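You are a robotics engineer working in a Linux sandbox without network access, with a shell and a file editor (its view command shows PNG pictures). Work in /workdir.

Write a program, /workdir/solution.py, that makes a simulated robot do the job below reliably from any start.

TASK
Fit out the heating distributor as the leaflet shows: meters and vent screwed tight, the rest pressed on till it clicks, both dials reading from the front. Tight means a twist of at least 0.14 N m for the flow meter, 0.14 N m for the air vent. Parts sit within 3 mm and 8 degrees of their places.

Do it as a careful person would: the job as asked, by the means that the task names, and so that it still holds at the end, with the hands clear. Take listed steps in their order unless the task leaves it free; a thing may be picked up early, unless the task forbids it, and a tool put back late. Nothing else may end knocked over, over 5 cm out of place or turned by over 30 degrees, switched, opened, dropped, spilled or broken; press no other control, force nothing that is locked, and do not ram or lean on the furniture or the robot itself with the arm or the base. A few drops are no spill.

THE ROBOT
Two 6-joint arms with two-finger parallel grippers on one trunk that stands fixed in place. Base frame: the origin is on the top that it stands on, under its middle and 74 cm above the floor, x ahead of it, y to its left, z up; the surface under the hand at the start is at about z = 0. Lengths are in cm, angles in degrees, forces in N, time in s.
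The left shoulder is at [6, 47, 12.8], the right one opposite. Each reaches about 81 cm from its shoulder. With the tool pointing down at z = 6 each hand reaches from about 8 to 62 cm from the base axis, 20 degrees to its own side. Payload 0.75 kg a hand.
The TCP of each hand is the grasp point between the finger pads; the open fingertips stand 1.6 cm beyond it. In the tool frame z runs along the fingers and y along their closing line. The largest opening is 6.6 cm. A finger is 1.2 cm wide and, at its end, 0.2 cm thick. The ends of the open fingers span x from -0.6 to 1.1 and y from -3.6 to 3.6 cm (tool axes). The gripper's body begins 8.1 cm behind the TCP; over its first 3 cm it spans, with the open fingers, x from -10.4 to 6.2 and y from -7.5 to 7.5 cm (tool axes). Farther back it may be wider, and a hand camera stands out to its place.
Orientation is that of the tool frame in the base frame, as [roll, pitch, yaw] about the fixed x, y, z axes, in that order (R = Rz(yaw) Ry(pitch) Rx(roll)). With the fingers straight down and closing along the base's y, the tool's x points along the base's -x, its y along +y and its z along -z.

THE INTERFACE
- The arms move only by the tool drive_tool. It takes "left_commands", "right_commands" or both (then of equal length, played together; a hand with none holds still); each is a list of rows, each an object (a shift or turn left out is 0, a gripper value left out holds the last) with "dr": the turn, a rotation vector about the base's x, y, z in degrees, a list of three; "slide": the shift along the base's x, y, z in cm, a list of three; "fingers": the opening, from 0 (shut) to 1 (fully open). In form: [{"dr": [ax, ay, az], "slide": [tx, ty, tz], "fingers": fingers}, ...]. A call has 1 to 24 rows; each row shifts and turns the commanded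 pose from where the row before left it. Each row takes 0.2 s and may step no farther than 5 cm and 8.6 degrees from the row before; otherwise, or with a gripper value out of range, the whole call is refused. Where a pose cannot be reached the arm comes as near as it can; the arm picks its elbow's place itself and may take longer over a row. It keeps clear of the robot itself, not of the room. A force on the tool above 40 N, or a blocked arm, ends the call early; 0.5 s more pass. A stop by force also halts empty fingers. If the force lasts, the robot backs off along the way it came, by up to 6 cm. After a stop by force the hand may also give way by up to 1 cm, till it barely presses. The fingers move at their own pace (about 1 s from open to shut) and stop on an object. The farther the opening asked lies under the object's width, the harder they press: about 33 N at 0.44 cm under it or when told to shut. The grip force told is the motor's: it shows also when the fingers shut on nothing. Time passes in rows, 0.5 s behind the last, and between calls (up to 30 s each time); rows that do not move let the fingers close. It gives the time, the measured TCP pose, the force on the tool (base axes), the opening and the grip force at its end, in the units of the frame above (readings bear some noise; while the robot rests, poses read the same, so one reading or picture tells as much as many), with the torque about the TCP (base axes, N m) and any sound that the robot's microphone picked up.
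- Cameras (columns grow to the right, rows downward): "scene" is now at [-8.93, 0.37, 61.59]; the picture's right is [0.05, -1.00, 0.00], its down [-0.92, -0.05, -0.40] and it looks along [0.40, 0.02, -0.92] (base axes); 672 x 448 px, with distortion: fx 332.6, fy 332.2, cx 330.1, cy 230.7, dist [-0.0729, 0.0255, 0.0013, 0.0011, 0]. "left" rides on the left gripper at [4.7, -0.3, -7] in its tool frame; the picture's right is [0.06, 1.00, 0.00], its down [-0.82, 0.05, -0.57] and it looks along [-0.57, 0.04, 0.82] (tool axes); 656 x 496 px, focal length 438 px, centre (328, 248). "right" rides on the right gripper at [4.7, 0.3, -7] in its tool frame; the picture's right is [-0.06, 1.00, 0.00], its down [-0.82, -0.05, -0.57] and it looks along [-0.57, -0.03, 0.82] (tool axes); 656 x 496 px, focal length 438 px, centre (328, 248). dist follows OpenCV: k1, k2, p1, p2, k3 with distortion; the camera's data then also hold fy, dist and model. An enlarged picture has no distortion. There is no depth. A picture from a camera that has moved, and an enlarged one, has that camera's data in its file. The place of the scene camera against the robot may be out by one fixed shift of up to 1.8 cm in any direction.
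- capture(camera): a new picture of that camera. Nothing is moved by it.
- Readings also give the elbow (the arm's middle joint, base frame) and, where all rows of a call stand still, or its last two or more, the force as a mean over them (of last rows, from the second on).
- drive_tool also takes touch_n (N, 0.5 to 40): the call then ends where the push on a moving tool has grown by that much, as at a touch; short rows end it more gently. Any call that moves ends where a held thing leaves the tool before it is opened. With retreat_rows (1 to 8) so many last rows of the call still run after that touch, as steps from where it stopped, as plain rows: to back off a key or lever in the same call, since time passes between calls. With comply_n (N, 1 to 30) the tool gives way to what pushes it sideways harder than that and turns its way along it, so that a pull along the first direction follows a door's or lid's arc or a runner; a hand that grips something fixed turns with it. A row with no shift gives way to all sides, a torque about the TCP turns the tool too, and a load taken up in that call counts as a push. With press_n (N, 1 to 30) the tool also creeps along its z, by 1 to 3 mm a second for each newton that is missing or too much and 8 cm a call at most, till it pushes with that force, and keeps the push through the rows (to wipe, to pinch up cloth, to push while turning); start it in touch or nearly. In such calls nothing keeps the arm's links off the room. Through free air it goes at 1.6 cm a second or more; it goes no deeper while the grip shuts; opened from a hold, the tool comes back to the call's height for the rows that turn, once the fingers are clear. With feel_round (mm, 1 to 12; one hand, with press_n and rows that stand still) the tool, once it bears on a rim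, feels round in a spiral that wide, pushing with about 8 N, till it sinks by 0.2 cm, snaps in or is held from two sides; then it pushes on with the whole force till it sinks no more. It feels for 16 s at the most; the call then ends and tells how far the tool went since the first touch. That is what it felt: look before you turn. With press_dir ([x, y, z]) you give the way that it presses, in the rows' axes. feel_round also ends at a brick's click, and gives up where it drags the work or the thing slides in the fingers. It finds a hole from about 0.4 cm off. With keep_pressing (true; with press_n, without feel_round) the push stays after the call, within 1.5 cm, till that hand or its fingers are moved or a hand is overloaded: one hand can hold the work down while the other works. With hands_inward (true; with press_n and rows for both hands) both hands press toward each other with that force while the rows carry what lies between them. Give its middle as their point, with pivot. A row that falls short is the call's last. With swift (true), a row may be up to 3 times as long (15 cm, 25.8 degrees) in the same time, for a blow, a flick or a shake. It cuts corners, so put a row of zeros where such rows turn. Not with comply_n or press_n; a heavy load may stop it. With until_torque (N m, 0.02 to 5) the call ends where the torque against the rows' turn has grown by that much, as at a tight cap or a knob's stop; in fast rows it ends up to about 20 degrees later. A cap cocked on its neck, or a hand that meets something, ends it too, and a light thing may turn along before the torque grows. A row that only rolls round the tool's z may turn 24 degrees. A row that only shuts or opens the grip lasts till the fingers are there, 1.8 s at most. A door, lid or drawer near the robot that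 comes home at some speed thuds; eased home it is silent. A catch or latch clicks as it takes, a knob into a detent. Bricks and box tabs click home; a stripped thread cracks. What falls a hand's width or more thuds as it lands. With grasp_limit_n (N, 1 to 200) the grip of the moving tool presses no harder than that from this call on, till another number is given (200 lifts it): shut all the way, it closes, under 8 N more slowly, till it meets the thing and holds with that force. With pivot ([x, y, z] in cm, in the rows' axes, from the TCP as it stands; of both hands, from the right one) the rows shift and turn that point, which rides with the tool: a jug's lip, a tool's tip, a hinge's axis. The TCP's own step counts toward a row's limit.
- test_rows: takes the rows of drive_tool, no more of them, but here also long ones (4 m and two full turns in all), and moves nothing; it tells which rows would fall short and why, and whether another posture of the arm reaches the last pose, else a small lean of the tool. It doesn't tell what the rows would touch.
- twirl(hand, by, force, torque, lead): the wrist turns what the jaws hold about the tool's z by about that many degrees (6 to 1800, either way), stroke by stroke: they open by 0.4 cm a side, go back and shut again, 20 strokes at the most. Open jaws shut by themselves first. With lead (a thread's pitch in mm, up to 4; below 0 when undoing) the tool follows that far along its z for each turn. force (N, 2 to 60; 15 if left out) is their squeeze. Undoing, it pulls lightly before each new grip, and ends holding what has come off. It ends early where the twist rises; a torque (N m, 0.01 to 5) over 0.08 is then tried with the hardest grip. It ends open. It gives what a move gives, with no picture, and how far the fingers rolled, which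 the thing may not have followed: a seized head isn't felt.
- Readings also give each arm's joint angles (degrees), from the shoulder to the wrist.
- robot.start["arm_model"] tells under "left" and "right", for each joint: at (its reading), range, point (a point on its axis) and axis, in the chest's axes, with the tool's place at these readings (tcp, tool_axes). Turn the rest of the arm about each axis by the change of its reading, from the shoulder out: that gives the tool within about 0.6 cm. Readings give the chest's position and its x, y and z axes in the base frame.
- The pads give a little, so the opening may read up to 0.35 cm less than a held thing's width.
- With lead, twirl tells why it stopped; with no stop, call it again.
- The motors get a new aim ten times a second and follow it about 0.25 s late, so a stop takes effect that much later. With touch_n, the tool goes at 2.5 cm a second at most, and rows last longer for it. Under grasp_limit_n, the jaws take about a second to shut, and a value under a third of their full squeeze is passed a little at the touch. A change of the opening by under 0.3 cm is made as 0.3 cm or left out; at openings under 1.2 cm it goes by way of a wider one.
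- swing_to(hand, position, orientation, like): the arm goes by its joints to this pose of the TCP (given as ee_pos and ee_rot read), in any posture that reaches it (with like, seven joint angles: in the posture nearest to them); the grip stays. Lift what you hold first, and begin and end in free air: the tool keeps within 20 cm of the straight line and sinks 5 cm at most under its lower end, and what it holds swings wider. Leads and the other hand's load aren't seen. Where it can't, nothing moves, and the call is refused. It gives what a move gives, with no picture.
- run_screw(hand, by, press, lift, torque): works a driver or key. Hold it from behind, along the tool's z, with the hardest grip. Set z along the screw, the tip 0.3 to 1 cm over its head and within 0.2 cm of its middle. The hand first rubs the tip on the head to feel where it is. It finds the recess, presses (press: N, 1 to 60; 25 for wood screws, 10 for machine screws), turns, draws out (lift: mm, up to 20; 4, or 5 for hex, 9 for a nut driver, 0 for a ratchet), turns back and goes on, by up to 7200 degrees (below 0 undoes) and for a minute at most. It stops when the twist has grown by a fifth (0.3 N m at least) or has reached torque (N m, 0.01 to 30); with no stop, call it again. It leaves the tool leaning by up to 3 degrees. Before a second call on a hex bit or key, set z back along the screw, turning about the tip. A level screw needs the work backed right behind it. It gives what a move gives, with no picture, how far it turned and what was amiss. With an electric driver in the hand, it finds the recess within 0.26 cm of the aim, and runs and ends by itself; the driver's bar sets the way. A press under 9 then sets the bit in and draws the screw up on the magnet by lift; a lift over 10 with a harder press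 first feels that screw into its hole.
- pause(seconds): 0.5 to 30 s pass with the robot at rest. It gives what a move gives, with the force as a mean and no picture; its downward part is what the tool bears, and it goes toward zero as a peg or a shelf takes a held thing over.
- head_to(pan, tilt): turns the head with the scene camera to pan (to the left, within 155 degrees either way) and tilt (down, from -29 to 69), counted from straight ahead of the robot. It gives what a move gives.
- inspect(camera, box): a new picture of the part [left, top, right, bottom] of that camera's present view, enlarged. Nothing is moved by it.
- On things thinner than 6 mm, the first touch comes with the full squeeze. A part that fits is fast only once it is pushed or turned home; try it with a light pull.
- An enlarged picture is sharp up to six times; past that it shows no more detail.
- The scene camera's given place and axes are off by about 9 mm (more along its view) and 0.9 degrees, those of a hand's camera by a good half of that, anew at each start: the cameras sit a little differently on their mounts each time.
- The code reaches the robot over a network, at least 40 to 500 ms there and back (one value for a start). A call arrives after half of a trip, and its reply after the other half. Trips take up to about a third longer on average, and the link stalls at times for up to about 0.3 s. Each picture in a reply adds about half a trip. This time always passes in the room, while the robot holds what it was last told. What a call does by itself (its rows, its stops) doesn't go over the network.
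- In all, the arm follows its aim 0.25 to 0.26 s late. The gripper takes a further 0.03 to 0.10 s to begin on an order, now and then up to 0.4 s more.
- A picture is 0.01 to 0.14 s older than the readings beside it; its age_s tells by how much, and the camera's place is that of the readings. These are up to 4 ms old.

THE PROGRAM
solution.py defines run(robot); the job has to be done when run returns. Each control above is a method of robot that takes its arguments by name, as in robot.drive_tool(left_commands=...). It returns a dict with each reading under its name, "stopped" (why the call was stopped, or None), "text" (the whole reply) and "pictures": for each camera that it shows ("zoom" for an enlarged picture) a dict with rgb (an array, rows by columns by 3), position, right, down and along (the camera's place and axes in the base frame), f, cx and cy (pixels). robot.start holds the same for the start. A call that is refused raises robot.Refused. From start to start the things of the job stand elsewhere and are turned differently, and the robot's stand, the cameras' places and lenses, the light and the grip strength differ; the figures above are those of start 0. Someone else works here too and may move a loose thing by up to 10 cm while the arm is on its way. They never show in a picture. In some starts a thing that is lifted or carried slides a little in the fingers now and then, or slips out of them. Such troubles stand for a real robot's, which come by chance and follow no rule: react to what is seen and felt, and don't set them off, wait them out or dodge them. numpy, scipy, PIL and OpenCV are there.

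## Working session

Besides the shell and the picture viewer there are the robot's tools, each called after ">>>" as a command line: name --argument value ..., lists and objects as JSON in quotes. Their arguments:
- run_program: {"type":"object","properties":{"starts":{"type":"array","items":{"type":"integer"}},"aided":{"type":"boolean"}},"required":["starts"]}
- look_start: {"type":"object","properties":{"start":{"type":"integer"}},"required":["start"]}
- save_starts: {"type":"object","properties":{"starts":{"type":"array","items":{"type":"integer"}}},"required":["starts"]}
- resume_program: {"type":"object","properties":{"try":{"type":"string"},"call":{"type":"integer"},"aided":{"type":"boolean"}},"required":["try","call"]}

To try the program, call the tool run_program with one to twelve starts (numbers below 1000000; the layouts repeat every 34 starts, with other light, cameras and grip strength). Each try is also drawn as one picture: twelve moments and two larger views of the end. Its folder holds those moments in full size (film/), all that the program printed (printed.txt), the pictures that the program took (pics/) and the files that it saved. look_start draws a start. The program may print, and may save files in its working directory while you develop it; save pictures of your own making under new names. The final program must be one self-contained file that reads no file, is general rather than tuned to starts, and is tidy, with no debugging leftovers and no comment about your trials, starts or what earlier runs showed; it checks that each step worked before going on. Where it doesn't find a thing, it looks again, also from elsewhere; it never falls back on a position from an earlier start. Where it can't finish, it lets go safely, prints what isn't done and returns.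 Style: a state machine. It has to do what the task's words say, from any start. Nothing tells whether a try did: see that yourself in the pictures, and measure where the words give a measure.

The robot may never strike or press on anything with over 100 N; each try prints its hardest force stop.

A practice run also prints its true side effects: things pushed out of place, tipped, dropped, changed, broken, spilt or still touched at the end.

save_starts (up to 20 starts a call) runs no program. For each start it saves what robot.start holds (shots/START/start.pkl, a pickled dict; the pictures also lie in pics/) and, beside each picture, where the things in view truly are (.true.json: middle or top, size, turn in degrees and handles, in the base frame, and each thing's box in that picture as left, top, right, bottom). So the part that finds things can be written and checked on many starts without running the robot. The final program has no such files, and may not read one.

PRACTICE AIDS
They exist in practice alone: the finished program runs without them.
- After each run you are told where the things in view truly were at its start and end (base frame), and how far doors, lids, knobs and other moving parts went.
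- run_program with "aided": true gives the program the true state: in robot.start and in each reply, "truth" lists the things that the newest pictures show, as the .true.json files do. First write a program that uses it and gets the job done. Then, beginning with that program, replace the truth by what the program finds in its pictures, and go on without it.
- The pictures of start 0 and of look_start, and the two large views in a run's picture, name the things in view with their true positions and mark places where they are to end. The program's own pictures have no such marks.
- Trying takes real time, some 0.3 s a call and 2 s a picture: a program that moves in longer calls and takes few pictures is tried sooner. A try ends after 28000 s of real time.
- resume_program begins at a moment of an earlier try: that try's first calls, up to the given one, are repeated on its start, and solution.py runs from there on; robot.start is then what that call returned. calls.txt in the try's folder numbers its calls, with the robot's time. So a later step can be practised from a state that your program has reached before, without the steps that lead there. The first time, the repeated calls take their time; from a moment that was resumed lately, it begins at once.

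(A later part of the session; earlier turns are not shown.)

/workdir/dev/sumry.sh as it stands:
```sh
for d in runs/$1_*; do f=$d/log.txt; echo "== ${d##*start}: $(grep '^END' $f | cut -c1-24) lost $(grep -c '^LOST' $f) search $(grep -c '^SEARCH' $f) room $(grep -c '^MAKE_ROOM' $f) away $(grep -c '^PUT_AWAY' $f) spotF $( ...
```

>>> run_program --starts '[115,116,117,118,140,144,142,143,136,150,151,152]' --aided true

```text
start 115: the program ran to its end; ended at 1530 s after 1024 calls; force stops 0; side effects: none; picture: runs/030_start115/film.png
truly, at the start (base frame, cm): heating distributor middle [31.5, -4.4, 5.5], turned -90.0 degrees; flow meter middle [42.0, 33.5, 4.8], turned -90.0 degrees; flow meter middle [42.0, 27.9, 4.8], turned -90.0 degrees; flow meter middle [42.0, 22.3, 4.8], turned -90.0 degrees; flow meter middle [42.0, 16.7, 4.8], turned -90.0 degrees; air vent middle [42.0, -42.2, 5.2], turned -90.0 degrees; lock collar middle [48.1, 21.2, 1.4], turned 123.0 degrees; lock collar middle [48.3, 31.5, 1.4], turned 44.0 degrees; lock collar middle [35.8, 20.8, 1.9], turned 2.0 degrees; lock collar middle [28.2, 24.0, 1.9], turned 43.0 degrees; adaptor ring middle [30.1, 31.8, 1.8], turned -100.0 degrees; adaptor ring middle [35.9, 27.1, 1.8], turned -24.0 degrees; adaptor ring middle [20.1, 19.6, 1.8], turned -15.0 degrees; adaptor ring middle [23.8, 33.5, 1.8], turned -113.0 degrees; actuator head middle [45.2, -19.1, 3.2], turned 44.0 degrees; actuator head middle [35.8, -38.0, 3.2], turned -178.0 degrees
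truly, at the end (base frame, cm): heating distributor middle [31.4, -4.4, 5.5], turned -90.0 degrees; flow meter middle [35.1, 2.8, 11.2], turned -169.0 degrees; flow meter middle [35.0, -13.7, 11.2], turned -72.0 degrees; flow meter middle [35.0, -8.2, 11.2], turned -130.0 degrees; flow meter middle [35.1, -2.7, 11.2], turned -111.0 degrees; air vent middle [35.0, -19.1, 10.8], turned -54.0 degrees; lock collar middle [35.1, 2.8, 9.7], turned 77.0 degrees; lock collar middle [35.1, -2.7, 9.7], turned 40.0 degrees; lock collar middle [35.0, -13.7, 9.7], turned -78.0 degrees; lock collar middle [35.0, -8.2, 9.7], turned -39.0 degrees; actuator head middle [27.9, 2.8, 10.8], turned -162.0 degrees; actuator head middle [27.9, -2.7, 10.8], turned -160.0 degrees; actuator head middle [27.8, -8.2, 10.8], turned -111.0 degrees; actuator head middle [27.8, -13.7, 10.8], turned -158.0 degrees; red thermometer middle [35.1, 8.5, 9.5], turned -91.0 degrees; blue thermometer middle [27.9, 8.5, 9.5], turned -91.0 degrees
pick: the lock collar isn't where it was
The distributor is fitted out.

start 116: the program ran to its end; ended at 2251 s after 1288 calls; force stops 0; side effects: none; picture: runs/030_start116/film.png
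truly, at the start (base frame, cm): heating distributor middle [31.5, -4.4, 5.5], turned -90.0 degrees; flow meter middle [38.8, 43.0, 1.2], turned -74.0 degrees; flow meter middle [42.0, 27.9, 4.8], turned -90.0 degrees; flow meter middle [42.0, 22.3, 4.8], turned -90.0 degrees; flow meter middle [42.0, 13.1, 2.4], turned 66.0 degrees; air vent middle [42.0, -42.2, 5.2], turned -90.0 degrees; lock collar middle [34.3, 19.4, 1.9], turned 151.0 degrees; lock collar middle [48.0, 18.5, 1.5], turned 43.0 degrees; lock collar middle [27.0, 33.8, 1.9], turned -45.0 degrees; lock collar middle [28.7, 18.5, 1.9], turned -90.0 degrees; adaptor ring middle [27.2, 27.8, 1.8], turned -111.0 degrees; adaptor ring middle [47.9, 25.6, 1.4], turned 113.0 degrees; adaptor ring middle [12.4, 21.2, 0.6], turned 133.0 degrees; adaptor ring middle [20.4, 30.4, 1.8], turned -127.0 degrees; actuator head middle [45.2, -8.7, 3.2], turned -6.0 degrees; actuator head middle [35.5, -43.7, 3.2], turned 150.0 degrees
truly, at the end (base frame, cm): heating distributor middle [31.4, -4.2, 5.5], turned -89.0 degrees; flow meter middle [35.0, -2.4, 11.2], turned 29.0 degrees; flow meter middle [35.1, -7.9, 11.2], turned -126.0 degrees; flow meter middle [35.1, -13.4, 11.2], turned -44.0 degrees; flow meter middle [34.9, 3.1, 11.2], turned 62.0 degrees; air vent middle [35.2, -18.8, 10.8], turned -60.0 degrees; lock collar middle [35.1, -13.4, 9.7], turned 68.0 degrees; lock collar middle [34.9, 3.1, 9.7], turned -4.0 degrees; lock collar middle [35.1, -7.9, 9.7], turned -149.0 degrees; lock collar middle [35.0, -2.4, 9.7], turned -25.0 degrees; actuator head middle [45.2, -8.7, 3.2], turned -7.0 degrees; actuator head middle [27.8, -2.5, 10.8], turned -119.0 degrees; actuator head middle [27.9,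 -8.0, 10.8], turned -158.0 degrees; actuator head middle [27.9, -13.5, 10.8], turned -76.0 degrees; red thermometer middle [34.8, 8.8, 9.5], turned -91.0 degrees; blue thermometer middle [27.6, 8.7, 9.5], turned -90.0 degrees
pick: the adaptor ring isn't where it was
Not done: adaptor ring 1, actuator head 1

start 117: the program ran to its end; ended at 1691 s after 971 calls; force stops 1, the hardest at 40 N; side effects: none; picture: runs/030_start117/film.png
truly, at the start (base frame, cm): heating distributor middle [31.5, -4.4, 5.5], turned -90.0 degrees; flow meter middle [42.0, 33.5, 4.8], turned -90.0 degrees; flow meter middle [42.0, 27.9, 4.8], turned -90.0 degrees; flow meter middle [42.0, 22.3, 4.8], turned -90.0 degrees; flow meter middle [43.4, 12.3, 2.4], turned -33.0 degrees; air vent middle [42.0, -42.2, 5.2], turned -90.0 degrees; lock collar middle [34.7, 21.1, 1.9], turned 119.0 degrees; lock collar middle [48.0, 31.4, 1.5], turned 21.0 degrees; lock collar middle [29.9, 31.0, 1.9], turned -64.0 degrees; lock collar middle [28.7, 20.3, 1.9], turned -120.0 degrees; adaptor ring middle [28.7, 25.3, 1.8], turned -90.0 degrees; adaptor ring middle [47.9, 23.5, 1.4], turned 44.0 degrees; adaptor ring middle [18.2, 31.6, 1.8], turned 6.0 degrees; adaptor ring middle [2.7, 21.8, 0.6], turned -113.0 degrees; actuator head middle [43.1, -12.4, 3.2], turned 143.0 degrees; actuator head middle [36.5, -43.7, 3.2], turned 136.0 degrees
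truly, at the end (base frame, cm): heating distributor middle [31.5, -4.4, 5.5], turned -90.0 degrees; flow meter middle [35.1, -2.7, 11.2], turned 175.0 degrees; flow meter middle [35.0, -13.7, 11.2], turned 17.0 degrees; flow meter middle [35.0, -8.2, 11.2], turned -123.0 degrees; flow meter middle [35.1, 2.8, 11.2], turned 128.0 degrees; air vent middle [35.0, -19.1, 10.8], turned -61.0 degrees; lock collar middle [35.0, -13.7, 9.7], turned 33.0 degrees; lock collar middle [35.1, 2.8, 9.7], turned -42.0 degrees; lock collar middle [35.0, -8.2, 9.7], turned -171.0 degrees; lock collar middle [35.1, -2.7, 9.7], turned -10.0 degrees; actuator head middle [27.9, 2.8, 10.8], turned -161.0 degrees; actuator head middle [27.9, -2.7, 10.8], turned -142.0 degrees; actuator head middle [27.8, -8.2, 10.8], turned -59.0 degrees; actuator head middle [27.8, -13.7, 10.8], turned -175.0 degrees; red thermometer middle [35.1, 8.5, 9.5], turned -91.0 degrees; blue thermometer middle [27.9, 8.5, 9.5], turned -87.0 degrees
The distributor is fitted out.

start 118: the program ran to its end; ended at 1680 s after 972 calls; force stops 1, the hardest at 40 N; side effects: none; picture: runs/030_start118/film.png
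truly, at the start (base frame, cm): heating distributor middle [31.5, -4.4, 5.5], turned -90.0 degrees; flow meter middle [42.2, 40.6, 1.7], turned -27.0 degrees; flow meter middle [42.0, 27.9, 4.8], turned -90.0 degrees; flow meter middle [42.0, 22.3, 4.8], turned -90.0 degrees; flow meter middle [42.0, 16.7, 4.8], turned -90.0 degrees; air vent middle [42.0, -42.2, 5.2], turned -90.0 degrees; lock collar middle [36.4, 22.1, 1.9], turned 10.0 degrees; lock collar middle [48.0, 21.3, 1.5], turned 114.0 degrees; lock collar middle [47.8, 31.7, 1.6], turned -27.0 degrees; lock collar middle [33.8, 29.8, 1.9], turned 153.0 degrees; adaptor ring middle [28.7, 25.3, 1.8], turned -90.0 degrees; adaptor ring middle [28.7, 19.7, 1.8], turned -2.0 degrees; adaptor ring middle [11.7, 21.1, 0.6], turned -32.0 degrees; adaptor ring middle [17.8, 33.9, 1.8], turned 9.0 degrees; actuator head middle [45.9, -18.9, 3.2], turned 35.0 degrees; actuator head middle [32.3, -36.7, 3.2], turned -170.0 degrees
truly, at the end (base frame, cm): heating distributor middle [31.4, -4.5, 5.5], turned -91.0 degrees; flow meter middle [35.1, 2.7, 11.2], turned -166.0 degrees; flow meter middle [34.9, -13.8, 11.2], turned -10.0 degrees; flow meter middle [35.0, -8.3, 11.2], turned -129.0 degrees; flow meter middle [35.0, -2.8, 11.2], turned -105.0 degrees; air vent middle [34.8, -19.2, 10.8], turned -55.0 degrees; lock collar middle [35.0, -8.3, 9.7], turned -79.0 degrees; lock collar middle [35.0, -2.8, 9.7], turned 110.0 degrees; lock collar middle [35.1, 2.7, 9.7], turned -81.0 degrees; lock collar middle [34.9, -13.8, 9.7], turned 67.0 degrees; actuator head middle [27.9, 2.8, 10.8], turned -150.0 degrees; actuator head middle [27.8, -2.7, 10.8], turned -149.0 degrees; actuator head middle [27.8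, -8.2, 10.8], turned -69.0 degrees; actuator head middle [27.7, -13.7, 10.8], turned -161.0 degrees; red thermometer middle [35.1, 8.4, 9.5], turned -91.0 degrees; blue thermometer middle [27.9, 8.5, 9.5], turned -93.0 degrees
pick: the lock collar isn't where it was
The distributor is fitted out.

start 140: the program ran to its end; ended at 1469 s after 926 calls; force stops 0; side effects: none; picture: runs/030_start140/film.png
truly, at the start (base frame, cm): heating distributor middle [32.3, 5.9, 5.5], turned 139.0 degrees; flow meter middle [42.0, 43.5, 4.8], turned -90.0 degrees; flow meter middle [42.0, 37.9, 4.8], turned -90.0 degrees; flow meter middle [42.0, 32.3, 4.8], turned -90.0 degrees; flow meter middle [42.0, 26.7, 4.8], turned -90.0 degrees; air vent middle [42.0, -32.2, 5.2], turned -90.0 degrees; lock collar middle [48.0, 45.7, 1.5], turned -178.0 degrees; lock collar middle [35.3, 35.3, 1.9], turned -90.0 degrees; lock collar middle [29.6, 42.2, 1.9], turned 69.0 degrees; lock collar middle [48.1, 35.6, 1.4], turned 41.0 degrees; adaptor ring middle [28.7, 35.3, 1.8], turned -90.0 degrees; adaptor ring middle [33.5, 27.9, 1.8], turned 83.0 degrees; adaptor ring middle [23.0, 36.2, 1.8], turned -121.0 degrees; adaptor ring middle [3.9, 28.9, 0.6], turned -14.0 degrees; actuator head middle [51.6, -17.5, 2.0], turned 25.0 degrees; actuator head middle [51.1, -23.0, 2.0], turned 59.0 degrees
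truly, at the end (base frame, cm): heating distributor middle [32.3, 5.9, 5.5], turned 139.0 degrees; flow meter middle [35.3, -1.6, 11.2], turned -108.0 degrees; flow meter middle [31.2, 2.1, 11.2], turned -139.0 degrees; flow meter middle [27.0, 5.7, 11.2], turned -126.0 degrees; flow meter middle [22.9, 9.3, 11.2], turned -139.0 degrees; air vent middle [18.8, 12.9, 10.8], turned -61.0 degrees; lock collar middle [22.9, 9.3, 9.7], turned 127.0 degrees; lock collar middle [27.0, 5.7, 9.7], turned -133.0 degrees; lock collar middle [31.2, 2.1, 9.7], turned 16.0 degrees; lock collar middle [35.3, -1.6, 9.7], turned -82.0 degrees; actuator head middle [40.0, 3.8, 10.8], turned 25.0 degrees; actuator head middle [35.9, 7.5, 10.8], turned -105.0 degrees; actuator head middle [31.8, 11.1, 10.8], turned -67.0 degrees; actuator head middle [27.6, 14.7, 10.8], turned -37.0 degrees; red thermometer middle [39.6, -5.3, 9.5], turned 141.0 degrees; blue thermometer middle [44.3, 0.1, 9.5], turned 138.0 degrees
carry: stopped in row 14 (right hand): the held thing left the tool; the commanded pose is now the measured one
The distributor is fitted out.

start 144: the program ran to its end; ended at 1688 s after 1053 calls; force stops 1, the hardest at 40 N; side effects: none; picture: runs/030_start144/film.png
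truly, at the start (base frame, cm): heating distributor middle [31.5, -4.4, 5.5], turned -90.0 degrees; flow meter middle [42.0, 33.5, 4.8], turned -90.0 degrees; flow meter middle [42.0, 27.9, 4.8], turned -90.0 degrees; flow meter middle [42.0, 22.3, 4.8], turned -90.0 degrees; flow meter middle [42.0, 9.5, 2.4], turned -130.0 degrees; air vent middle [42.0, -42.2, 5.2], turned -90.0 degrees; lock collar middle [48.3, 32.6, 1.4], turned 68.0 degrees; lock collar middle [34.3, 18.5, 1.9], turned 157.0 degrees; lock collar middle [34.2, 29.0, 1.9], turned 5.0 degrees; lock collar middle [28.7, 18.5, 1.9], turned -90.0 degrees; adaptor ring middle [28.7, 25.3, 1.8], turned -90.0 degrees; adaptor ring middle [46.8, 25.7, 1.8], turned -117.0 degrees; adaptor ring middle [23.8, 25.6, 1.8], turned -81.0 degrees; adaptor ring middle [6.5, 21.6, 0.6], turned 127.0 degrees; actuator head middle [50.8, -17.4, 2.0], turned 1.0 degrees; actuator head middle [49.8, -29.1, 2.0], turned 79.0 degrees
truly, at the end (base frame, cm): heating distributor middle [31.4, -4.4, 5.5], turned -90.0 degrees; flow meter middle [35.0, -2.7, 11.2], turned -121.0 degrees; flow meter middle [35.0, -8.2, 11.2], turned -136.0 degrees; flow meter middle [35.0, 2.8, 11.2], turned -155.0 degrees; flow meter middle [35.0, -13.7, 11.2], turned -156.0 degrees; air vent middle [35.0, -19.1, 10.8], turned -62.0 degrees; lock collar middle [35.0, -2.7, 9.7], turned 56.0 degrees; lock collar middle [35.0, 2.8, 9.7], turned 140.0 degrees; lock collar middle [35.0, -13.7, 9.7], turned -78.0 degrees; lock collar middle [35.0, -8.2, 9.7], turned 172.0 degrees; actuator head middle [27.8, 2.8, 10.8], turned 88.0 degrees; actuator head middle [27.8, -2.7, 10.8], turned -87.0 degrees; actuator head middle [27.8,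 -8.2, 10.8], turned -29.0 degrees; actuator head middle [27.8, -13.7, 10.8], turned -173.0 degrees; red thermometer middle [35.0, 8.5, 9.5], turned -92.0 degrees; blue thermometer middle [27.8, 8.5, 9.5], turned -91.0 degrees
The distributor is fitted out.

start 142: the program ran to its end; ended at 1590 s after 1006 calls; force stops 2, the hardest at 40 N; side effects: none; picture: runs/030_start142/film.png
truly, at the start (base frame, cm): heating distributor middle [38.8, -5.7, 5.5], turned 99.0 degrees; flow meter middle [42.2, 40.7, 1.2], turned 88.0 degrees; flow meter middle [42.0, 27.9, 4.8], turned -90.0 degrees; flow meter middle [42.0, 22.3, 4.8], turned -90.0 degrees; flow meter middle [42.0, 16.7, 4.8], turned -90.0 degrees; air vent middle [42.0, -42.2, 5.2], turned -90.0 degrees; lock collar middle [37.7, 24.3, 1.9], turned 180.0 degrees; lock collar middle [48.0, 33.9, 1.5], turned -80.0 degrees; lock collar middle [29.4, 28.5, 1.9], turned -112.0 degrees; lock collar middle [48.2, 18.7, 1.4], turned 98.0 degrees; adaptor ring middle [33.4, 18.4, 1.8], turned -140.0 degrees; adaptor ring middle [28.3, 35.1, 1.8], turned -99.0 degrees; adaptor ring middle [13.4, 22.3, 0.6], turned 151.0 degrees; adaptor ring middle [19.2, 35.6, 1.8], turned 30.0 degrees; actuator head middle [34.0, -27.5, 3.8], turned -90.0 degrees; actuator head middle [49.8, -40.6, 2.0], turned 102.0 degrees
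truly, at the end (base frame, cm): heating distributor middle [38.8, -5.7, 5.5], turned 99.0 degrees; flow meter middle [33.8, 3.0, 11.2], turned -139.0 degrees; flow meter middle [36.3, -13.3, 11.2], turned -17.0 degrees; flow meter middle [34.6, -2.5, 11.2], turned -115.0 degrees; flow meter middle [35.5, -7.9, 11.2], turned -137.0 degrees; air vent middle [32.9, 8.3, 10.8], turned 118.0 degrees; lock collar middle [35.5, -7.9, 9.7], turned 115.0 degrees; lock collar middle [34.6, -2.5, 9.7], turned -76.0 degrees; lock collar middle [36.3, -13.3, 9.7], turned -168.0 degrees; lock collar middle [33.8, 3.0, 9.7], turned -123.0 degrees; adaptor ring middle [41.7, -1.4, 8.6], turned 148.0 degrees; actuator head middle [43.5, -12.2, 10.8], turned -48.0 degrees; actuator head middle [42.6, -6.8, 10.8], turned -91.0 degrees; actuator head middle [41.7, -1.4, 10.8], turned -173.0 degrees; actuator head middle [40.9, 4.1, 10.8], turned -159.0 degrees; red thermometer middle [37.2, -19.0, 9.5], turned 99.0 degrees
The distributor is fitted out.

start 143: the program ran to its end; ended at 2090 s after 1288 calls; force stops 3, the hardest at 40 N; side effects: none; picture: runs/030_start143/film.png
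truly, at the start (base frame, cm): heating distributor middle [33.2, -6.0, 5.5], turned -14.0 degrees; flow meter middle [42.0, 33.5, 4.8], turned -90.0 degrees; flow meter middle [42.0, 27.9, 4.8], turned -90.0 degrees; flow meter middle [42.0, 22.3, 4.8], turned -90.0 degrees; flow meter middle [41.9, 10.7, 2.4], turned -6.0 degrees; air vent middle [42.0, -42.2, 5.2], turned -90.0 degrees; lock collar middle [35.3, 18.5, 1.9], turned -90.0 degrees; lock collar middle [37.2, 27.8, 1.9], turned 54.0 degrees; lock collar middle [46.5, 24.2, 1.9], turned 90.0 degrees; lock collar middle [27.8, 14.7, 1.9], turned -122.0 degrees; adaptor ring middle [28.1, 28.2, 1.8], turned 133.0 degrees; adaptor ring middle [31.6, 35.6, 1.8], turned -152.0 degrees; adaptor ring middle [13.1, 24.8, 0.6], turned 119.0 degrees; adaptor ring middle [20.6, 28.7, 1.8], turned -17.0 degrees; actuator head middle [29.9, -24.3, 3.2], turned 5.0 degrees; actuator head middle [35.9, -37.6, 3.2], turned -3.0 degrees
truly, at the end (base frame, cm): heating distributor middle [33.2, -6.0, 5.5], turned -14.0 degrees; flow meter middle [32.4, -2.1, 11.2], turned -134.0 degrees; flow meter middle [37.8, -3.4, 11.2], turned -125.0 degrees; flow meter middle [43.1, -4.8, 11.2], turned -168.0 degrees; flow meter middle [27.1, -0.7, 11.2], turned 99.0 degrees; air vent middle [48.3, -6.1, 10.8], turned -17.0 degrees; lock collar middle [37.8, -3.4, 9.7], turned -140.0 degrees; lock collar middle [27.1, -0.7, 9.7], turned 25.0 degrees; lock collar middle [32.4, -2.1, 9.7], turned 30.0 degrees; lock collar middle [43.1, -4.8, 9.7], turned -126.0 degrees; actuator head middle [25.3, -7.7, 10.8], turned -154.0 degrees; actuator head middle [30.7, -9.0, 10.8], turned -169.0 degrees; actuator head middle [36.0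, -10.4, 10.8], turned -87.0 degrees; actuator head middle [41.3, -11.7, 10.8], turned -58.0 degrees; red thermometer middle [21.6, 0.7, 9.5], turned -18.0 degrees; blue thermometer middle [19.8, -6.3, 9.5], turned -16.0 degrees
put_away: stopped in row 7 (right hand): the held thing left the tool; the commanded pose is now the measured one
The distributor is fitted out.

start 136: the program ran to its end; ended at 1399 s after 962 calls; force stops 1, the hardest at 40 N; side effects: none; picture: runs/030_start136/film.png
truly, at the start (base frame, cm): heating distributor middle [30.1, 6.0, 5.5], turned -91.0 degrees; flow meter middle [41.0, 43.7, 4.8], turned -91.0 degrees; flow meter middle [41.0, 38.1, 4.8], turned -91.0 degrees; flow meter middle [40.9, 32.5, 4.8], turned -91.0 degrees; flow meter middle [41.8, 23.5, 2.4], turned -156.0 degrees; air vent middle [40.2, -32.0, 5.2], turned -91.0 degrees; lock collar middle [34.2, 28.8, 1.9], turned -91.0 degrees; lock collar middle [34.4, 37.7, 1.9], turned -168.0 degrees; lock collar middle [48.7, 33.0, 0.7], turned -121.0 degrees; lock collar middle [26.7, 37.5, 1.9], turned 94.0 degrees; adaptor ring middle [46.0, 40.2, 1.8], turned -30.0 degrees; adaptor ring middle [28.6, 45.9, 1.8], turned -29.0 degrees; adaptor ring middle [22.8, 45.6, 1.8], turned 105.0 degrees; adaptor ring middle [21.8, 29.4, 1.8], turned -26.0 degrees; actuator head middle [42.0, -1.6, 3.2], turned 43.0 degrees; actuator head middle [31.1, -26.1, 3.2], turned -117.0 degrees
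truly, at the end (base frame, cm): heating distributor middle [30.1, 6.0, 5.5], turned -91.0 degrees; flow meter middle [33.6, -3.4, 11.2], turned -114.0 degrees; flow meter middle [33.6, 2.1, 11.2], turned 168.0 degrees; flow meter middle [33.7, 7.6, 11.2], turned -116.0 degrees; flow meter middle [33.8, 13.1, 11.2], turned -9.0 degrees; air vent middle [33.5, -8.8, 10.8], turned -57.0 degrees; lock collar middle [33.6, -3.4, 9.7], turned -170.0 degrees; lock collar middle [33.8, 13.1, 9.7], turned 149.0 degrees; lock collar middle [33.6, 2.1, 9.7], turned 116.0 degrees; lock collar middle [33.7, 7.6, 9.7], turned 78.0 degrees; actuator head middle [26.6, 13.2, 10.8], turned -122.0 degrees; actuator head middle [26.5, 7.7, 10.8], turned -130.0 degrees; actuator head middle [26.4, 2.2, 10.8], turned -38.0 degrees; actuator head middle [26.4, -3.3, 10.8], turned -122.0 degrees; red thermometer middle [33.8, 18.8, 9.5], turned -93.0 degrees; blue thermometer middle [26.7, 18.9, 9.5], turned -93.0 degrees
carry: stopped in row 1 (right hand): the held thing left the tool; the commanded pose is now the measured one
The distributor is fitted out.

start 150: the program ran to its end; ended at 1876 s after 971 calls; force stops 0; side effects: none; picture: runs/030_start150/film.png
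truly, at the start (base frame, cm): heating distributor middle [31.5, -4.4, 5.5], turned -90.0 degrees; flow meter middle [38.8, 43.0, 1.2], turned -74.0 degrees; flow meter middle [42.0, 27.9, 4.8], turned -90.0 degrees; flow meter middle [42.0, 22.3, 4.8], turned -90.0 degrees; flow meter middle [42.0, 13.1, 2.4], turned 66.0 degrees; air vent middle [42.0, -42.2, 5.2], turned -90.0 degrees; lock collar middle [34.3, 19.4, 1.9], turned 151.0 degrees; lock collar middle [48.0, 18.5, 1.5], turned 43.0 degrees; lock collar middle [27.0, 33.8, 1.9], turned -45.0 degrees; lock collar middle [28.7, 18.5, 1.9], turned -90.0 degrees; adaptor ring middle [27.2, 27.8, 1.8], turned -111.0 degrees; adaptor ring middle [47.9, 25.6, 1.4], turned 113.0 degrees; adaptor ring middle [12.4, 21.2, 0.6], turned 133.0 degrees; adaptor ring middle [20.4, 30.4, 1.8], turned -127.0 degrees; actuator head middle [45.2, -8.7, 3.2], turned -6.0 degrees; actuator head middle [35.5, -43.7, 3.2], turned 150.0 degrees
truly, at the end (base frame, cm): heating distributor middle [31.5, -4.4, 5.5], turned -90.0 degrees; flow meter middle [35.1, -2.7, 11.2], turned 44.0 degrees; flow meter middle [35.1, -8.2, 11.2], turned -132.0 degrees; flow meter middle [35.1, -13.7, 11.2], turned -149.0 degrees; flow meter middle [35.1, 2.8, 11.2], turned 0.0 degrees; air vent middle [35.1, -19.1, 10.8], turned -52.0 degrees; lock collar middle [35.1, -13.7, 9.7], turned 70.0 degrees; lock collar middle [35.1, 2.8, 9.7], turned -2.0 degrees; lock collar middle [35.1, -2.7, 9.7], turned 84.0 degrees; lock collar middle [35.1, -8.2, 9.7], turned -40.0 degrees; actuator head middle [27.9, 2.8, 10.8], turned -147.0 degrees; actuator head middle [27.9, -2.7, 10.8], turned -122.0 degrees; actuator head middle [27.9,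 -8.2, 10.8], turned -159.0 degrees; actuator head middle [27.9, -13.7, 10.8], turned -124.0 degrees; red thermometer middle [35.1, 8.5, 9.5], turned -90.0 degrees; blue thermometer middle [27.9, 8.5, 9.5], turned -90.0 degrees
The distributor is fitted out.

start 151: the program ran to its end; ended at 1706 s after 1040 calls; force stops 3, the hardest at 40 N; side effects: none; picture: runs/030_start151/film.png
truly, at the start (base frame, cm): heating distributor middle [31.5, -4.4, 5.5], turned -90.0 degrees; flow meter middle [42.0, 33.5, 4.8], turned -90.0 degrees; flow meter middle [42.0, 27.9, 4.8], turned -90.0 degrees; flow meter middle [42.0, 22.3, 4.8], turned -90.0 degrees; flow meter middle [43.4, 12.3, 2.4], turned -33.0 degrees; air vent middle [42.0, -42.2, 5.2], turned -90.0 degrees; lock collar middle [34.7, 21.1, 1.9], turned 119.0 degrees; lock collar middle [48.0, 31.4, 1.5], turned 21.0 degrees; lock collar middle [29.9, 31.0, 1.9], turned -64.0 degrees; lock collar middle [28.7, 20.3, 1.9], turned -120.0 degrees; adaptor ring middle [28.7, 25.3, 1.8], turned -90.0 degrees; adaptor ring middle [47.9, 23.5, 1.4], turned 44.0 degrees; adaptor ring middle [18.2, 31.6, 1.8], turned 6.0 degrees; adaptor ring middle [2.7, 21.8, 0.6], turned -113.0 degrees; actuator head middle [43.1, -12.4, 3.2], turned 143.0 degrees; actuator head middle [36.5, -43.7, 3.2], turned 136.0 degrees
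truly, at the end (base frame, cm): heating distributor middle [31.5, -4.4, 5.5], turned -90.0 degrees; flow meter middle [35.1, -2.7, 11.2], turned -132.0 degrees; flow meter middle [35.1, -13.7, 11.2], turned 15.0 degrees; flow meter middle [35.1, -8.2, 11.2], turned -120.0 degrees; flow meter middle [35.1, 2.8, 11.2], turned 14.0 degrees; air vent middle [35.1, -19.1, 10.8], turned -60.0 degrees; lock collar middle [35.1, -2.7, 9.7], turned 167.0 degrees; lock collar middle [35.1, 2.8, 9.7], turned -43.0 degrees; lock collar middle [35.1, -13.7, 9.7], turned -157.0 degrees; lock collar middle [35.1, -8.2, 9.7], turned 141.0 degrees; actuator head middle [27.9, 2.8, 10.8], turned -162.0 degrees; actuator head middle [27.9, -2.7, 10.8], turned -172.0 degrees; actuator head middle [27.9, -8.2, 10.8], turned -56.0 degrees; actuator head middle [27.9, -13.7, 10.8], turned -165.0 degrees; red thermometer middle [35.1, 8.5, 9.5], turned -92.0 degrees; blue thermometer middle [27.9, 8.5, 9.5], turned -88.0 degrees
screw: something is in the fingers' way
The distributor is fitted out.

start 152: the program ran to its end; ended at 1567 s after 1061 calls; force stops 2, the hardest at 40 N; side effects: none; picture: runs/030_start152/film.png
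truly, at the start (base frame, cm): heating distributor middle [31.5, -4.4, 5.5], turned -90.0 degrees; flow meter middle [42.2, 40.6, 1.7], turned -27.0 degrees; flow meter middle [42.0, 27.9, 4.8], turned -90.0 degrees; flow meter middle [42.0, 22.3, 4.8], turned -90.0 degrees; flow meter middle [42.0, 16.7, 4.8], turned -90.0 degrees; air vent middle [42.0, -42.2, 5.2], turned -90.0 degrees; lock collar middle [36.4, 22.1, 1.9], turned 10.0 degrees; lock collar middle [48.0, 21.3, 1.5], turned 114.0 degrees; lock collar middle [47.8, 31.7, 1.6], turned -27.0 degrees; lock collar middle [33.8, 29.8, 1.9], turned 153.0 degrees; adaptor ring middle [28.7, 25.3, 1.8], turned -90.0 degrees; adaptor ring middle [28.7, 19.7, 1.8], turned -2.0 degrees; adaptor ring middle [11.7, 21.1, 0.6], turned -32.0 degrees; adaptor ring middle [17.8, 33.9, 1.8], turned 9.0 degrees; actuator head middle [45.9, -18.9, 3.2], turned 35.0 degrees; actuator head middle [32.3, -36.7, 3.2], turned -170.0 degrees
truly, at the end (base frame, cm): heating distributor middle [31.4, -4.2, 5.5], turned -89.0 degrees; flow meter middle [34.9, 3.0, 11.2], turned -164.0 degrees; flow meter middle [35.1, -13.5, 11.2], turned -14.0 degrees; flow meter middle [35.0, -8.0, 11.2], turned 7.0 degrees; flow meter middle [34.9, -2.5, 11.2], turned -111.0 degrees; air vent middle [35.1, -18.9, 10.8], turned -141.0 degrees; lock collar middle [35.0, -8.0, 9.7], turned -76.0 degrees; lock collar middle [34.9, -2.5, 9.7], turned 111.0 degrees; lock collar middle [34.9, 3.0, 9.7], turned -75.0 degrees; lock collar middle [35.1, -13.5, 9.7], turned 66.0 degrees; actuator head middle [27.7, 2.9, 10.8], turned -147.0 degrees; actuator head middle [27.7, -2.6, 10.8], turned -149.0 degrees; actuator head middle [27.8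, -8.1, 10.8], turned -67.0 degrees; actuator head middle [27.9, -13.6, 10.8], turned -159.0 degrees; red thermometer middle [34.8, 8.7, 9.5], turned -92.0 degrees; blue thermometer middle [27.6, 8.6, 9.5], turned -92.0 degrees
pick: the lock collar isn't where it was
The distributor is fitted out.
```

```bash
cd /workdir && ls && bash dev/sumry.sh 030 2>&1 | cut -c1-200 | head -80; grep -l PYERR runs/030_*/log.txt
```

```text
L
S
__pycache__
dev
mk.sh
mont.py
pics
runs
shots
solution.py
src
start0
== 115: END #1024 t1530 cpu117 m lost 1 search 0 room 0 away 0 spotF 2 holdF 0 pop 0 maxsb 3.8
MISHAP #460 pick the lock collar isn't where it was
== 116: END #1288 t2251 cpu160 m lost 1 search 6 room 0 away 0 spotF 2 holdF 0 pop 0 maxsb 25.0
MISHAP #633 pick the adaptor ring isn't where it was
== 117: END #971 t1691 cpu162 me lost 0 search 0 room 0 away 0 spotF 0 holdF 0 pop 0 maxsb 2.1
== 118: END #972 t1680 cpu119 me lost 1 search 0 room 0 away 0 spotF 2 holdF 0 pop 0 maxsb 2.3
MISHAP #395 pick the lock collar isn't where it was
== 136: END #962 t1399 cpu116 me lost 1 search 0 room 0 away 0 spotF 0 holdF 0 pop 0 maxsb 2.1
MISHAP #792 carry stopped in row 1 (right hand): the held thing left the tool; the command
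== 140: END #926 t1468 cpu100 me lost 1 search 0 room 0 away 0 spotF 0 holdF 0 pop 0 maxsb 2.3
MISHAP #688 carry stopped in row 14 (right hand): the held thing left the tool; the comman
== 142: END #1006 t1590 cpu120 m lost 0 search 0 room 0 away 0 spotF 0 holdF 0 pop 1 maxsb 3.6
== 143: END #1288 t2090 cpu158 m lost 1 search 0 room 0 away 2 spotF 0 holdF 2 pop 0 maxsb 3.9
MISHAP #1149 put_away stopped in row 7 (right hand): the held thing left the tool; the com
== 144: END #1053 t1688 cpu147 m lost 0 search 1 room 0 away 0 spotF 0 holdF 0 pop 0 maxsb 1.5
== 150: END #971 t1876 cpu97 mem lost 0 search 0 room 0 away 0 spotF 0 holdF 0 pop 0 maxsb 2.1
== 151: END #1040 t1706 cpu140 m lost 0 search 0 room 0 away 0 spotF 0 holdF 0 pop 0 maxsb 2.1
MISHAP #303 screw something is in the fingers' way
== 152: END #1061 t1567 cpu133 m lost 1 search 0 room 0 away 0 spotF 2 holdF 1 pop 0 maxsb 2.3
MISHAP #482 pick the lock collar isn't where it was
```

```bash
cd /workdir && ./S 30 116 | cut -c1-170 | head -150
```

```text
GET_BEARINGS #0 t0 None left sb0.0
 survey scene [4, 1, 4, 3, 4, 1, 1] missing [0, 0, 0, 1, 0, 0, 0]
 survey scene [4, 1, 4, 3, 4, 1, 1] missing [0, 0, 0, 1, 0, 0, 0]
APPROACH #27 t52 ('flow meter', 3) right sb0.0 at [42.16 22.38 4.81] tilt 0 cost 5.5 left slant 40 elbow 72
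CARRY #37 t73 ('flow meter', 3) left sb0.0
PERCH #40 t83 ('flow meter', 3) left sb0.0 at [35.89 -13.11 13.56] tilt 1 cost 4.8 left slant 40 elbow 56
SCREW #53 t108 ('flow meter', 3) right sb0.0
APPROACH #99 t220 ('flow meter', 2) right sb0.0 at [42.07 28.07 5.02] tilt 0 cost 4.1 left slant 30 elbow 128
CARRY #110 t237 ('flow meter', 2) left sb0.0
PERCH #112 t243 ('flow meter', 2) left sb0.0 at [35.17 -7.99 13.24] tilt 1 cost 3.4 left slant 30 elbow 62
SCREW #134 t279 ('flow meter', 2) right sb0.0
APPROACH #179 t392 ('flow meter', 1) right sb0.0 at [38.81 43.12 1.15] tilt 90 cost 7.4 left slant 30 elbow 141
CARRY #190 t408 ('flow meter', 1) left sb0.0
PERCH #193 t418 ('flow meter', 1) left sb0.0 at [35.62 -2.88 14.55] tilt 2 cost 5.9 left slant 61 elbow 74
SCREW #210 t448 ('flow meter', 1) right sb0.0
APPROACH #266 t572 ('flow meter', 0) right sb0.0 at [42.14 13.27 2.58] tilt 90 cost 13.2 left slant 5 elbow 79
CARRY #277 t594 ('flow meter', 0) left sb0.0
SET_DOWN #280 t603 ('flow meter', 0) left sb0.0 at [34.83 32.07 4.98] tilt 90 cost 9.3 left slant 4 elbow 122
APPROACH #285 t611 ('flow meter', 0) left sb0.6 at [34.98 32.09 2.52] tilt 89 cost 6.3 left slant 39 elbow 97
CARRY #294 t622 ('flow meter', 0) left sb0.6
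PERCH #297 t631 ('flow meter', 0) left sb0.6 at [35.29 2.78 14.32] tilt 3 cost 5.0 left slant 49 elbow 74
SCREW #307 t642 ('flow meter', 0) left sb0.6
APPROACH #355 t756 ('air vent', 0) left sb0.0 at [42.85 -42.25 5.13] tilt 0 cost 2.5 right slant 0 elbow 109
CARRY #365 t771 ('air vent', 0) right sb0.0
PERCH #367 t776 ('air vent', 0) right sb0.0 at [35.81 -19. 13.47] tilt 0 cost 2.3 right slant 0 elbow 95
SCREW #379 t791 ('air vent', 0) right sb0.0
APPROACH #428 t906 ('lock collar', 3) right sb0.0 at [34.02 19.69 1.79] tilt 0 cost 5.3 left slant 0 elbow 107
CARRY #438 t922 ('lock collar', 3) left sb0.0
SET_DOWN #440 t926 ('lock collar', 3) left sb0.0 at [11.97 0.02 2.57] tilt 2 cost 5.0 left slant 1 elbow 85
APPROACH #445 t933 ('lock collar', 3) left sb0.6 at [11.92 -0.03 0.52] tilt 0 cost 3.3 right slant 0 elbow 85
CARRY #456 t954 ('lock collar', 3) right sb0.6
PERCH #459 t962 ('lock collar', 3) right sb0.6 at [35.35 -13.53 17.16] tilt 1 cost 3.0 right slant 1 elbow 85
PRESS #468 t972 ('lock collar', 3) right sb0.6
 #471 drive_tool heard: snap
APPROACH #474 t979 ('lock collar', 2) right sb0.0 at [27.07 33.76 1.8] tilt 0 cost 5.3 left slant 0 elbow 138
CARRY #484 t994 ('lock collar', 2) left sb0.0
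SET_DOWN #486 t999 ('lock collar', 2) left sb0.0 at [12.03 -0.1 2.99] tilt 1 cost 5.1 left slant 1 elbow 85
APPROACH #491 t1005 ('lock collar', 2) left sb0.6 at [11.94 -0.06 0.51] tilt 0 cost 3.4 right slant 0 elbow 85
CARRY #501 t1025 ('lock collar', 2) right sb0.6
PERCH #503 t1029 ('lock collar', 2) right sb0.6 at [35.38 -8.08 17.16] tilt 0 cost 3.1 right slant 0 elbow 71
PRESS #512 t1040 ('lock collar', 2) right sb0.6
 #515 drive_tool heard: snap
APPROACH #518 t1047 ('lock collar', 1) right sb0.0 at [28.68 18.47 1.79] tilt 0 cost 6.3 left slant 20 elbow 106
CARRY #528 t1063 ('lock collar', 1) left sb0.0
PERCH #530 t1068 ('lock collar', 1) left sb0.0 at [35.45 -2.36 17.55] tilt 1 cost 5.6 left slant 21 elbow 69
PRESS_ON_TOP #566 t1107 ('lock collar', 1) left sb0.0 at [35.28 -2.32 9.54] tilt 1 cost 4.6 right slant 5 elbow 61
 #573 drive_tool heard: snap
APPROACH #576 t1127 ('lock collar', 0) right sb0.0 at [48.1 18.96 1.58] tilt 35 cost 6.3 left slant 0 elbow 75
 survey left [0, 0, 1, 4, 4, 1, 0] missing [0, 0, 0, 0, 0, 0, 1]
CARRY #587 t1148 ('lock collar', 0) left sb0.0
PERCH #589 t1152 ('lock collar', 0) left sb0.0 at [35.37 3.16 16.24] tilt 1 cost 5.7 left slant 35 elbow 99
PRESS_ON_TOP #600 t1164 ('lock collar', 0) left sb0.0 at [35.23 3.16 9.69] tilt 1 cost 4.0 left slant 5 elbow 64
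 #608 drive_tool heard: snap
APPROACH #611 t1182 ('adaptor ring', 3) left sb0.0 at [27. 27.94 1.72] tilt 0 cost 2.3 left slant 0 elbow 131
CARRY #620 t1193 ('adaptor ring', 3) left sb0.0
SET_DOWN #622 t1197 ('adaptor ring', 3) left sb0.0 at [12.03 0.12 3.07] tilt 1 cost 2.1 left slant 1 elbow 85
APPROACH #628 t1204 ('adaptor ring', 3) left sb0.6 at [11.99 -0.02 0.41] tilt 0 cost 0.3 right slant 0 elbow 85
 spot #633 False sup 0.08 agr 0.00 shr 1.00 n1 moved [0. 0. 0.] 0 tilt 0 
MISHAP #633 pick the adaptor ring isn't where it was
RECOVER #633 t1218 ('adaptor ring', 3) right sb1.6
APPROACH #635 t1221 ('adaptor ring', 3) right sb1.6 at [12.02 0.06 0.58] tilt 0 cost 0.4 right slant 0 elbow 85
 spot #638 False sup 0.06 agr 0.00 shr 1.00 n1 moved [0. 0. 0.] 0 tilt 0 
LOST #638 t1230 ('adaptor ring', 3) right sb1.6
 survey scene [0, 0, 0, 3, 4, 1, 1] missing [0, 0, 0, 1, 0, 0, 0]
SEARCH #648 t1237 ('adaptor ring', 3) right sb2.3
 survey scene [0, 0, 0, 3, 4, 1, 1] missing [0, 0, 0, 1, 0, 0, 0]
APPROACH #701 t1324 ('adaptor ring', 3) right sb2.3 at [20.28 30.36 1.66] tilt 0 cost 2.3 left slant 0 elbow 144
CARRY #711 t1340 ('adaptor ring', 3) left sb2.3
SET_DOWN #713 t1344 ('adaptor ring', 3) left sb2.3 at [12.03 -0.06 2.85] tilt 1 cost 2.1 left slant 0 elbow 85
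APPROACH #719 t1351 ('adaptor ring', 3) left sb2.9 at [11.94 -0.05 0.49] tilt 0 cost 0.5 right slant 0 elbow 86
CARRY #729 t1371 ('adaptor ring', 3) right sb2.9
PERCH #731 t1375 ('adaptor ring', 3) right sb2.9 at [28.58 -13.43 11.76] tilt 1 cost 0.1 right slant 0 elbow 99
PRESS #740 t1384 ('adaptor ring', 3) right sb2.9
 #742 drive_tool heard: snap
APPROACH #745 t1389 ('adaptor ring', 2) right sb0.0 at [47.99 26.11 1.53] tilt 37 cost 2.1 left slant 12 elbow 73
CARRY #755 t1405 ('adaptor ring', 2) left sb0.0
PERCH #758 t1412 ('adaptor ring', 2) left sb0.0 at [28.58 -8.06 11.78] tilt 1 cost 1.7 left slant 26 elbow 71
PRESS_ON_TOP #767 t1422 ('adaptor ring', 2) left sb0.0 at [28.3 -8.08 8.74] tilt 1 cost 0.3 right slant 0 elbow 86
 #774 drive_tool heard: snap
APPROACH #777 t1441 ('adaptor ring', 1) right sb0.0 at [12.4 21.11 0.48] tilt 0 cost 1.5 left slant 10 elbow 143
CARRY #789 t1459 ('adaptor ring', 1) left sb0.0
PERCH #791 t1463 ('adaptor ring', 1) left sb0.0 at [27.97 -2.38 11.59] tilt 0 cost 1.1 left slant 10 elbow 68
PRESS #797 t1468 ('adaptor ring', 1) left sb0.0
PRESS_ON_TOP #804 t1476 ('adaptor ring', 1) left sb1.5 at [28.04 -2.48 8.69] tilt 1 cost 0.4 right slant 0 elbow 70
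 #813 drive_tool heard: snap
SEARCH #816 t1498 ('adaptor ring', 0) right sb0.0
 survey scene [0, 0, 0, 0, 4, 1, 1] missing [0, 0, 0, 1, 0, 0, 0]
SEARCH #870 t1585 ('adaptor ring', 0) right sb5.0
 survey scene [0, 0, 0, 0, 4, 1, 1] missing [0, 0, 0, 1, 0, 0, 0]
SEARCH #924 t1671 ('adaptor ring', 0) right sb10.0
 survey scene [0, 0, 0, 0, 4, 1, 1] missing [0, 0, 0, 1, 0, 0, 0]
SEARCH #978 t1756 ('adaptor ring', 0) right sb15.0
 survey scene [0, 0, 0, 0, 4, 1, 1] missing [0, 0, 0, 1, 0, 0, 0]
SEARCH #1032 t1842 ('adaptor ring', 0) right sb20.0
 survey scene [0, 0, 0, 0, 4, 1, 1] missing [0, 0, 0, 1, 0, 0, 0]
APPROACH #1086 t1927 ('actuator head', 1) right sb0.0 at [36.31 -43.54 3.34] tilt 89 cost 4.8 right slant 44 elbow
CARRY #1095 t1940 ('actuator head', 1) right sb0.0
PERCH #1098 t1949 ('actuator head', 1) right sb0.0 at [27.87 -2.39 13.44] tilt 2 cost 3.0 right slant 45 elbow 111
PRESS_ON_TOP #1109 t1961 ('actuator head', 1) right sb0.0 at [28.17 -2.36 11.02] tilt 1 cost 0.5 right slant 5 elb
 #1115 drive_tool heard: snap
APPROACH #1118 t1974 ('actuator head', 2) right sb0.0 at [23.15 -31.24 3.25] tilt 90 cost 5.3 right slant 25 elbow
CARRY #1127 t1986 ('actuator head', 2) right sb0.0
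PERCH #1130 t1996 ('actuator head', 2) right sb0.0 at [28.21 -7.85 13.78] tilt 2 cost 4.3 right slant 65 elbow 130
PRESS_ON_TOP #1141 t2008 ('actuator head', 2) right sb0.0 at [28.25 -7.89 10.94] tilt 0 cost 0.3 right slant 0 elb
 #1147 drive_tool heard: snap
APPROACH #1150 t2024 ('actuator head', 3) right sb0.0 at [20.59 -40.61 3.25] tilt 90 cost 8.3 right slant 15 elbow
CARRY #1159 t2036 ('actuator head', 3) right sb0.0
SET_DOWN #1161 t2041 ('actuator head', 3) right sb0.0 at [22.39 -22.03 6.2] tilt 90 cost 9.5 right slant 15 elbow 
APPROACH #1167 t2050 ('actuator head', 3) right sb0.6 at [22.55 -21.86 3.2] tilt 90 cost 4.6 right slant 45 elbow 
CARRY #1177 t2066 ('actuator head', 3) right sb0.6
PERCH #1179 t2074 ('actuator head', 3) right sb0.6 at [27.97 -13.4 12.81] tilt 3 cost 3.2 right slant 49 elbow 135
PRESS_ON_TOP #1188 t2085 ('actuator head', 3) right sb0.6 at [28.38 -13.45 10.93] tilt 1 cost 0.3 right slant 0 el
 #1194 drive_tool heard: snap
APPROACH #1197 t2098 ('red dial', 0) right sb0.0 at [49.74 -32.9 1.67] tilt 0 cost 5.5 right slant 0 elbow 88
CARRY #1206 t2110 ('red dial', 0) right sb0.0
SET_DOWN #1209 t2119 ('red dial', 0) right sb0.0 at [11.93 -0.12 4.07] tilt 0 cost 5.3 right slant 5 elbow 88
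APPROACH #1214 t2124 ('red dial', 0) right sb0.6 at [11.88 0.15 1.65] tilt 0 cost 3.0 left slant 0 elbow 85
CARRY #1224 t2144 ('red dial', 0) left sb0.6
PERCH #1226 t2148 ('red dial', 0) left sb0.6 at [34.99 8.98 13.] tilt 0 cost 2.7 left slant 1 elbow 75
FACE #1236 t2159 ('red dial', 0) left sb0.6
PRESS #1244 t2175 ('red dial', 0) left sb0.6
 #1246 drive_tool heard: snap
APPROACH #1249 t2180 ('blue dial', 0) left sb0.0 at [39.34 -33.67 2.6] tilt 52 cost 3.7 right slant 22 elbow 133
CARRY #1260 t2201 ('blue dial', 0) right sb0.0
PERCH #1263 t2209 ('blue dial', 0) right sb0.0 at [28.04 8.67 12.73] tilt 1 cost 3.2 right slant 31 elbow 63
FACE #1275 t2227 ('blue dial', 0) left sb0.0
PRESS #1283 t2242 ('blue dial', 0) left sb0.0
 #1284 drive_tool heard: snap
FINISH #1287 t2247 ('blue dial', 0) left sb0.0
END #1288 t2251 mem268 [1.93 -0.42 0.09 -3.54 1.27 -4.31 0.73 -0.07 -0.09 -0.43 -2.28 0.13 0.57 0.86 -0.3 -0.05 -0.2 0.23 -
```

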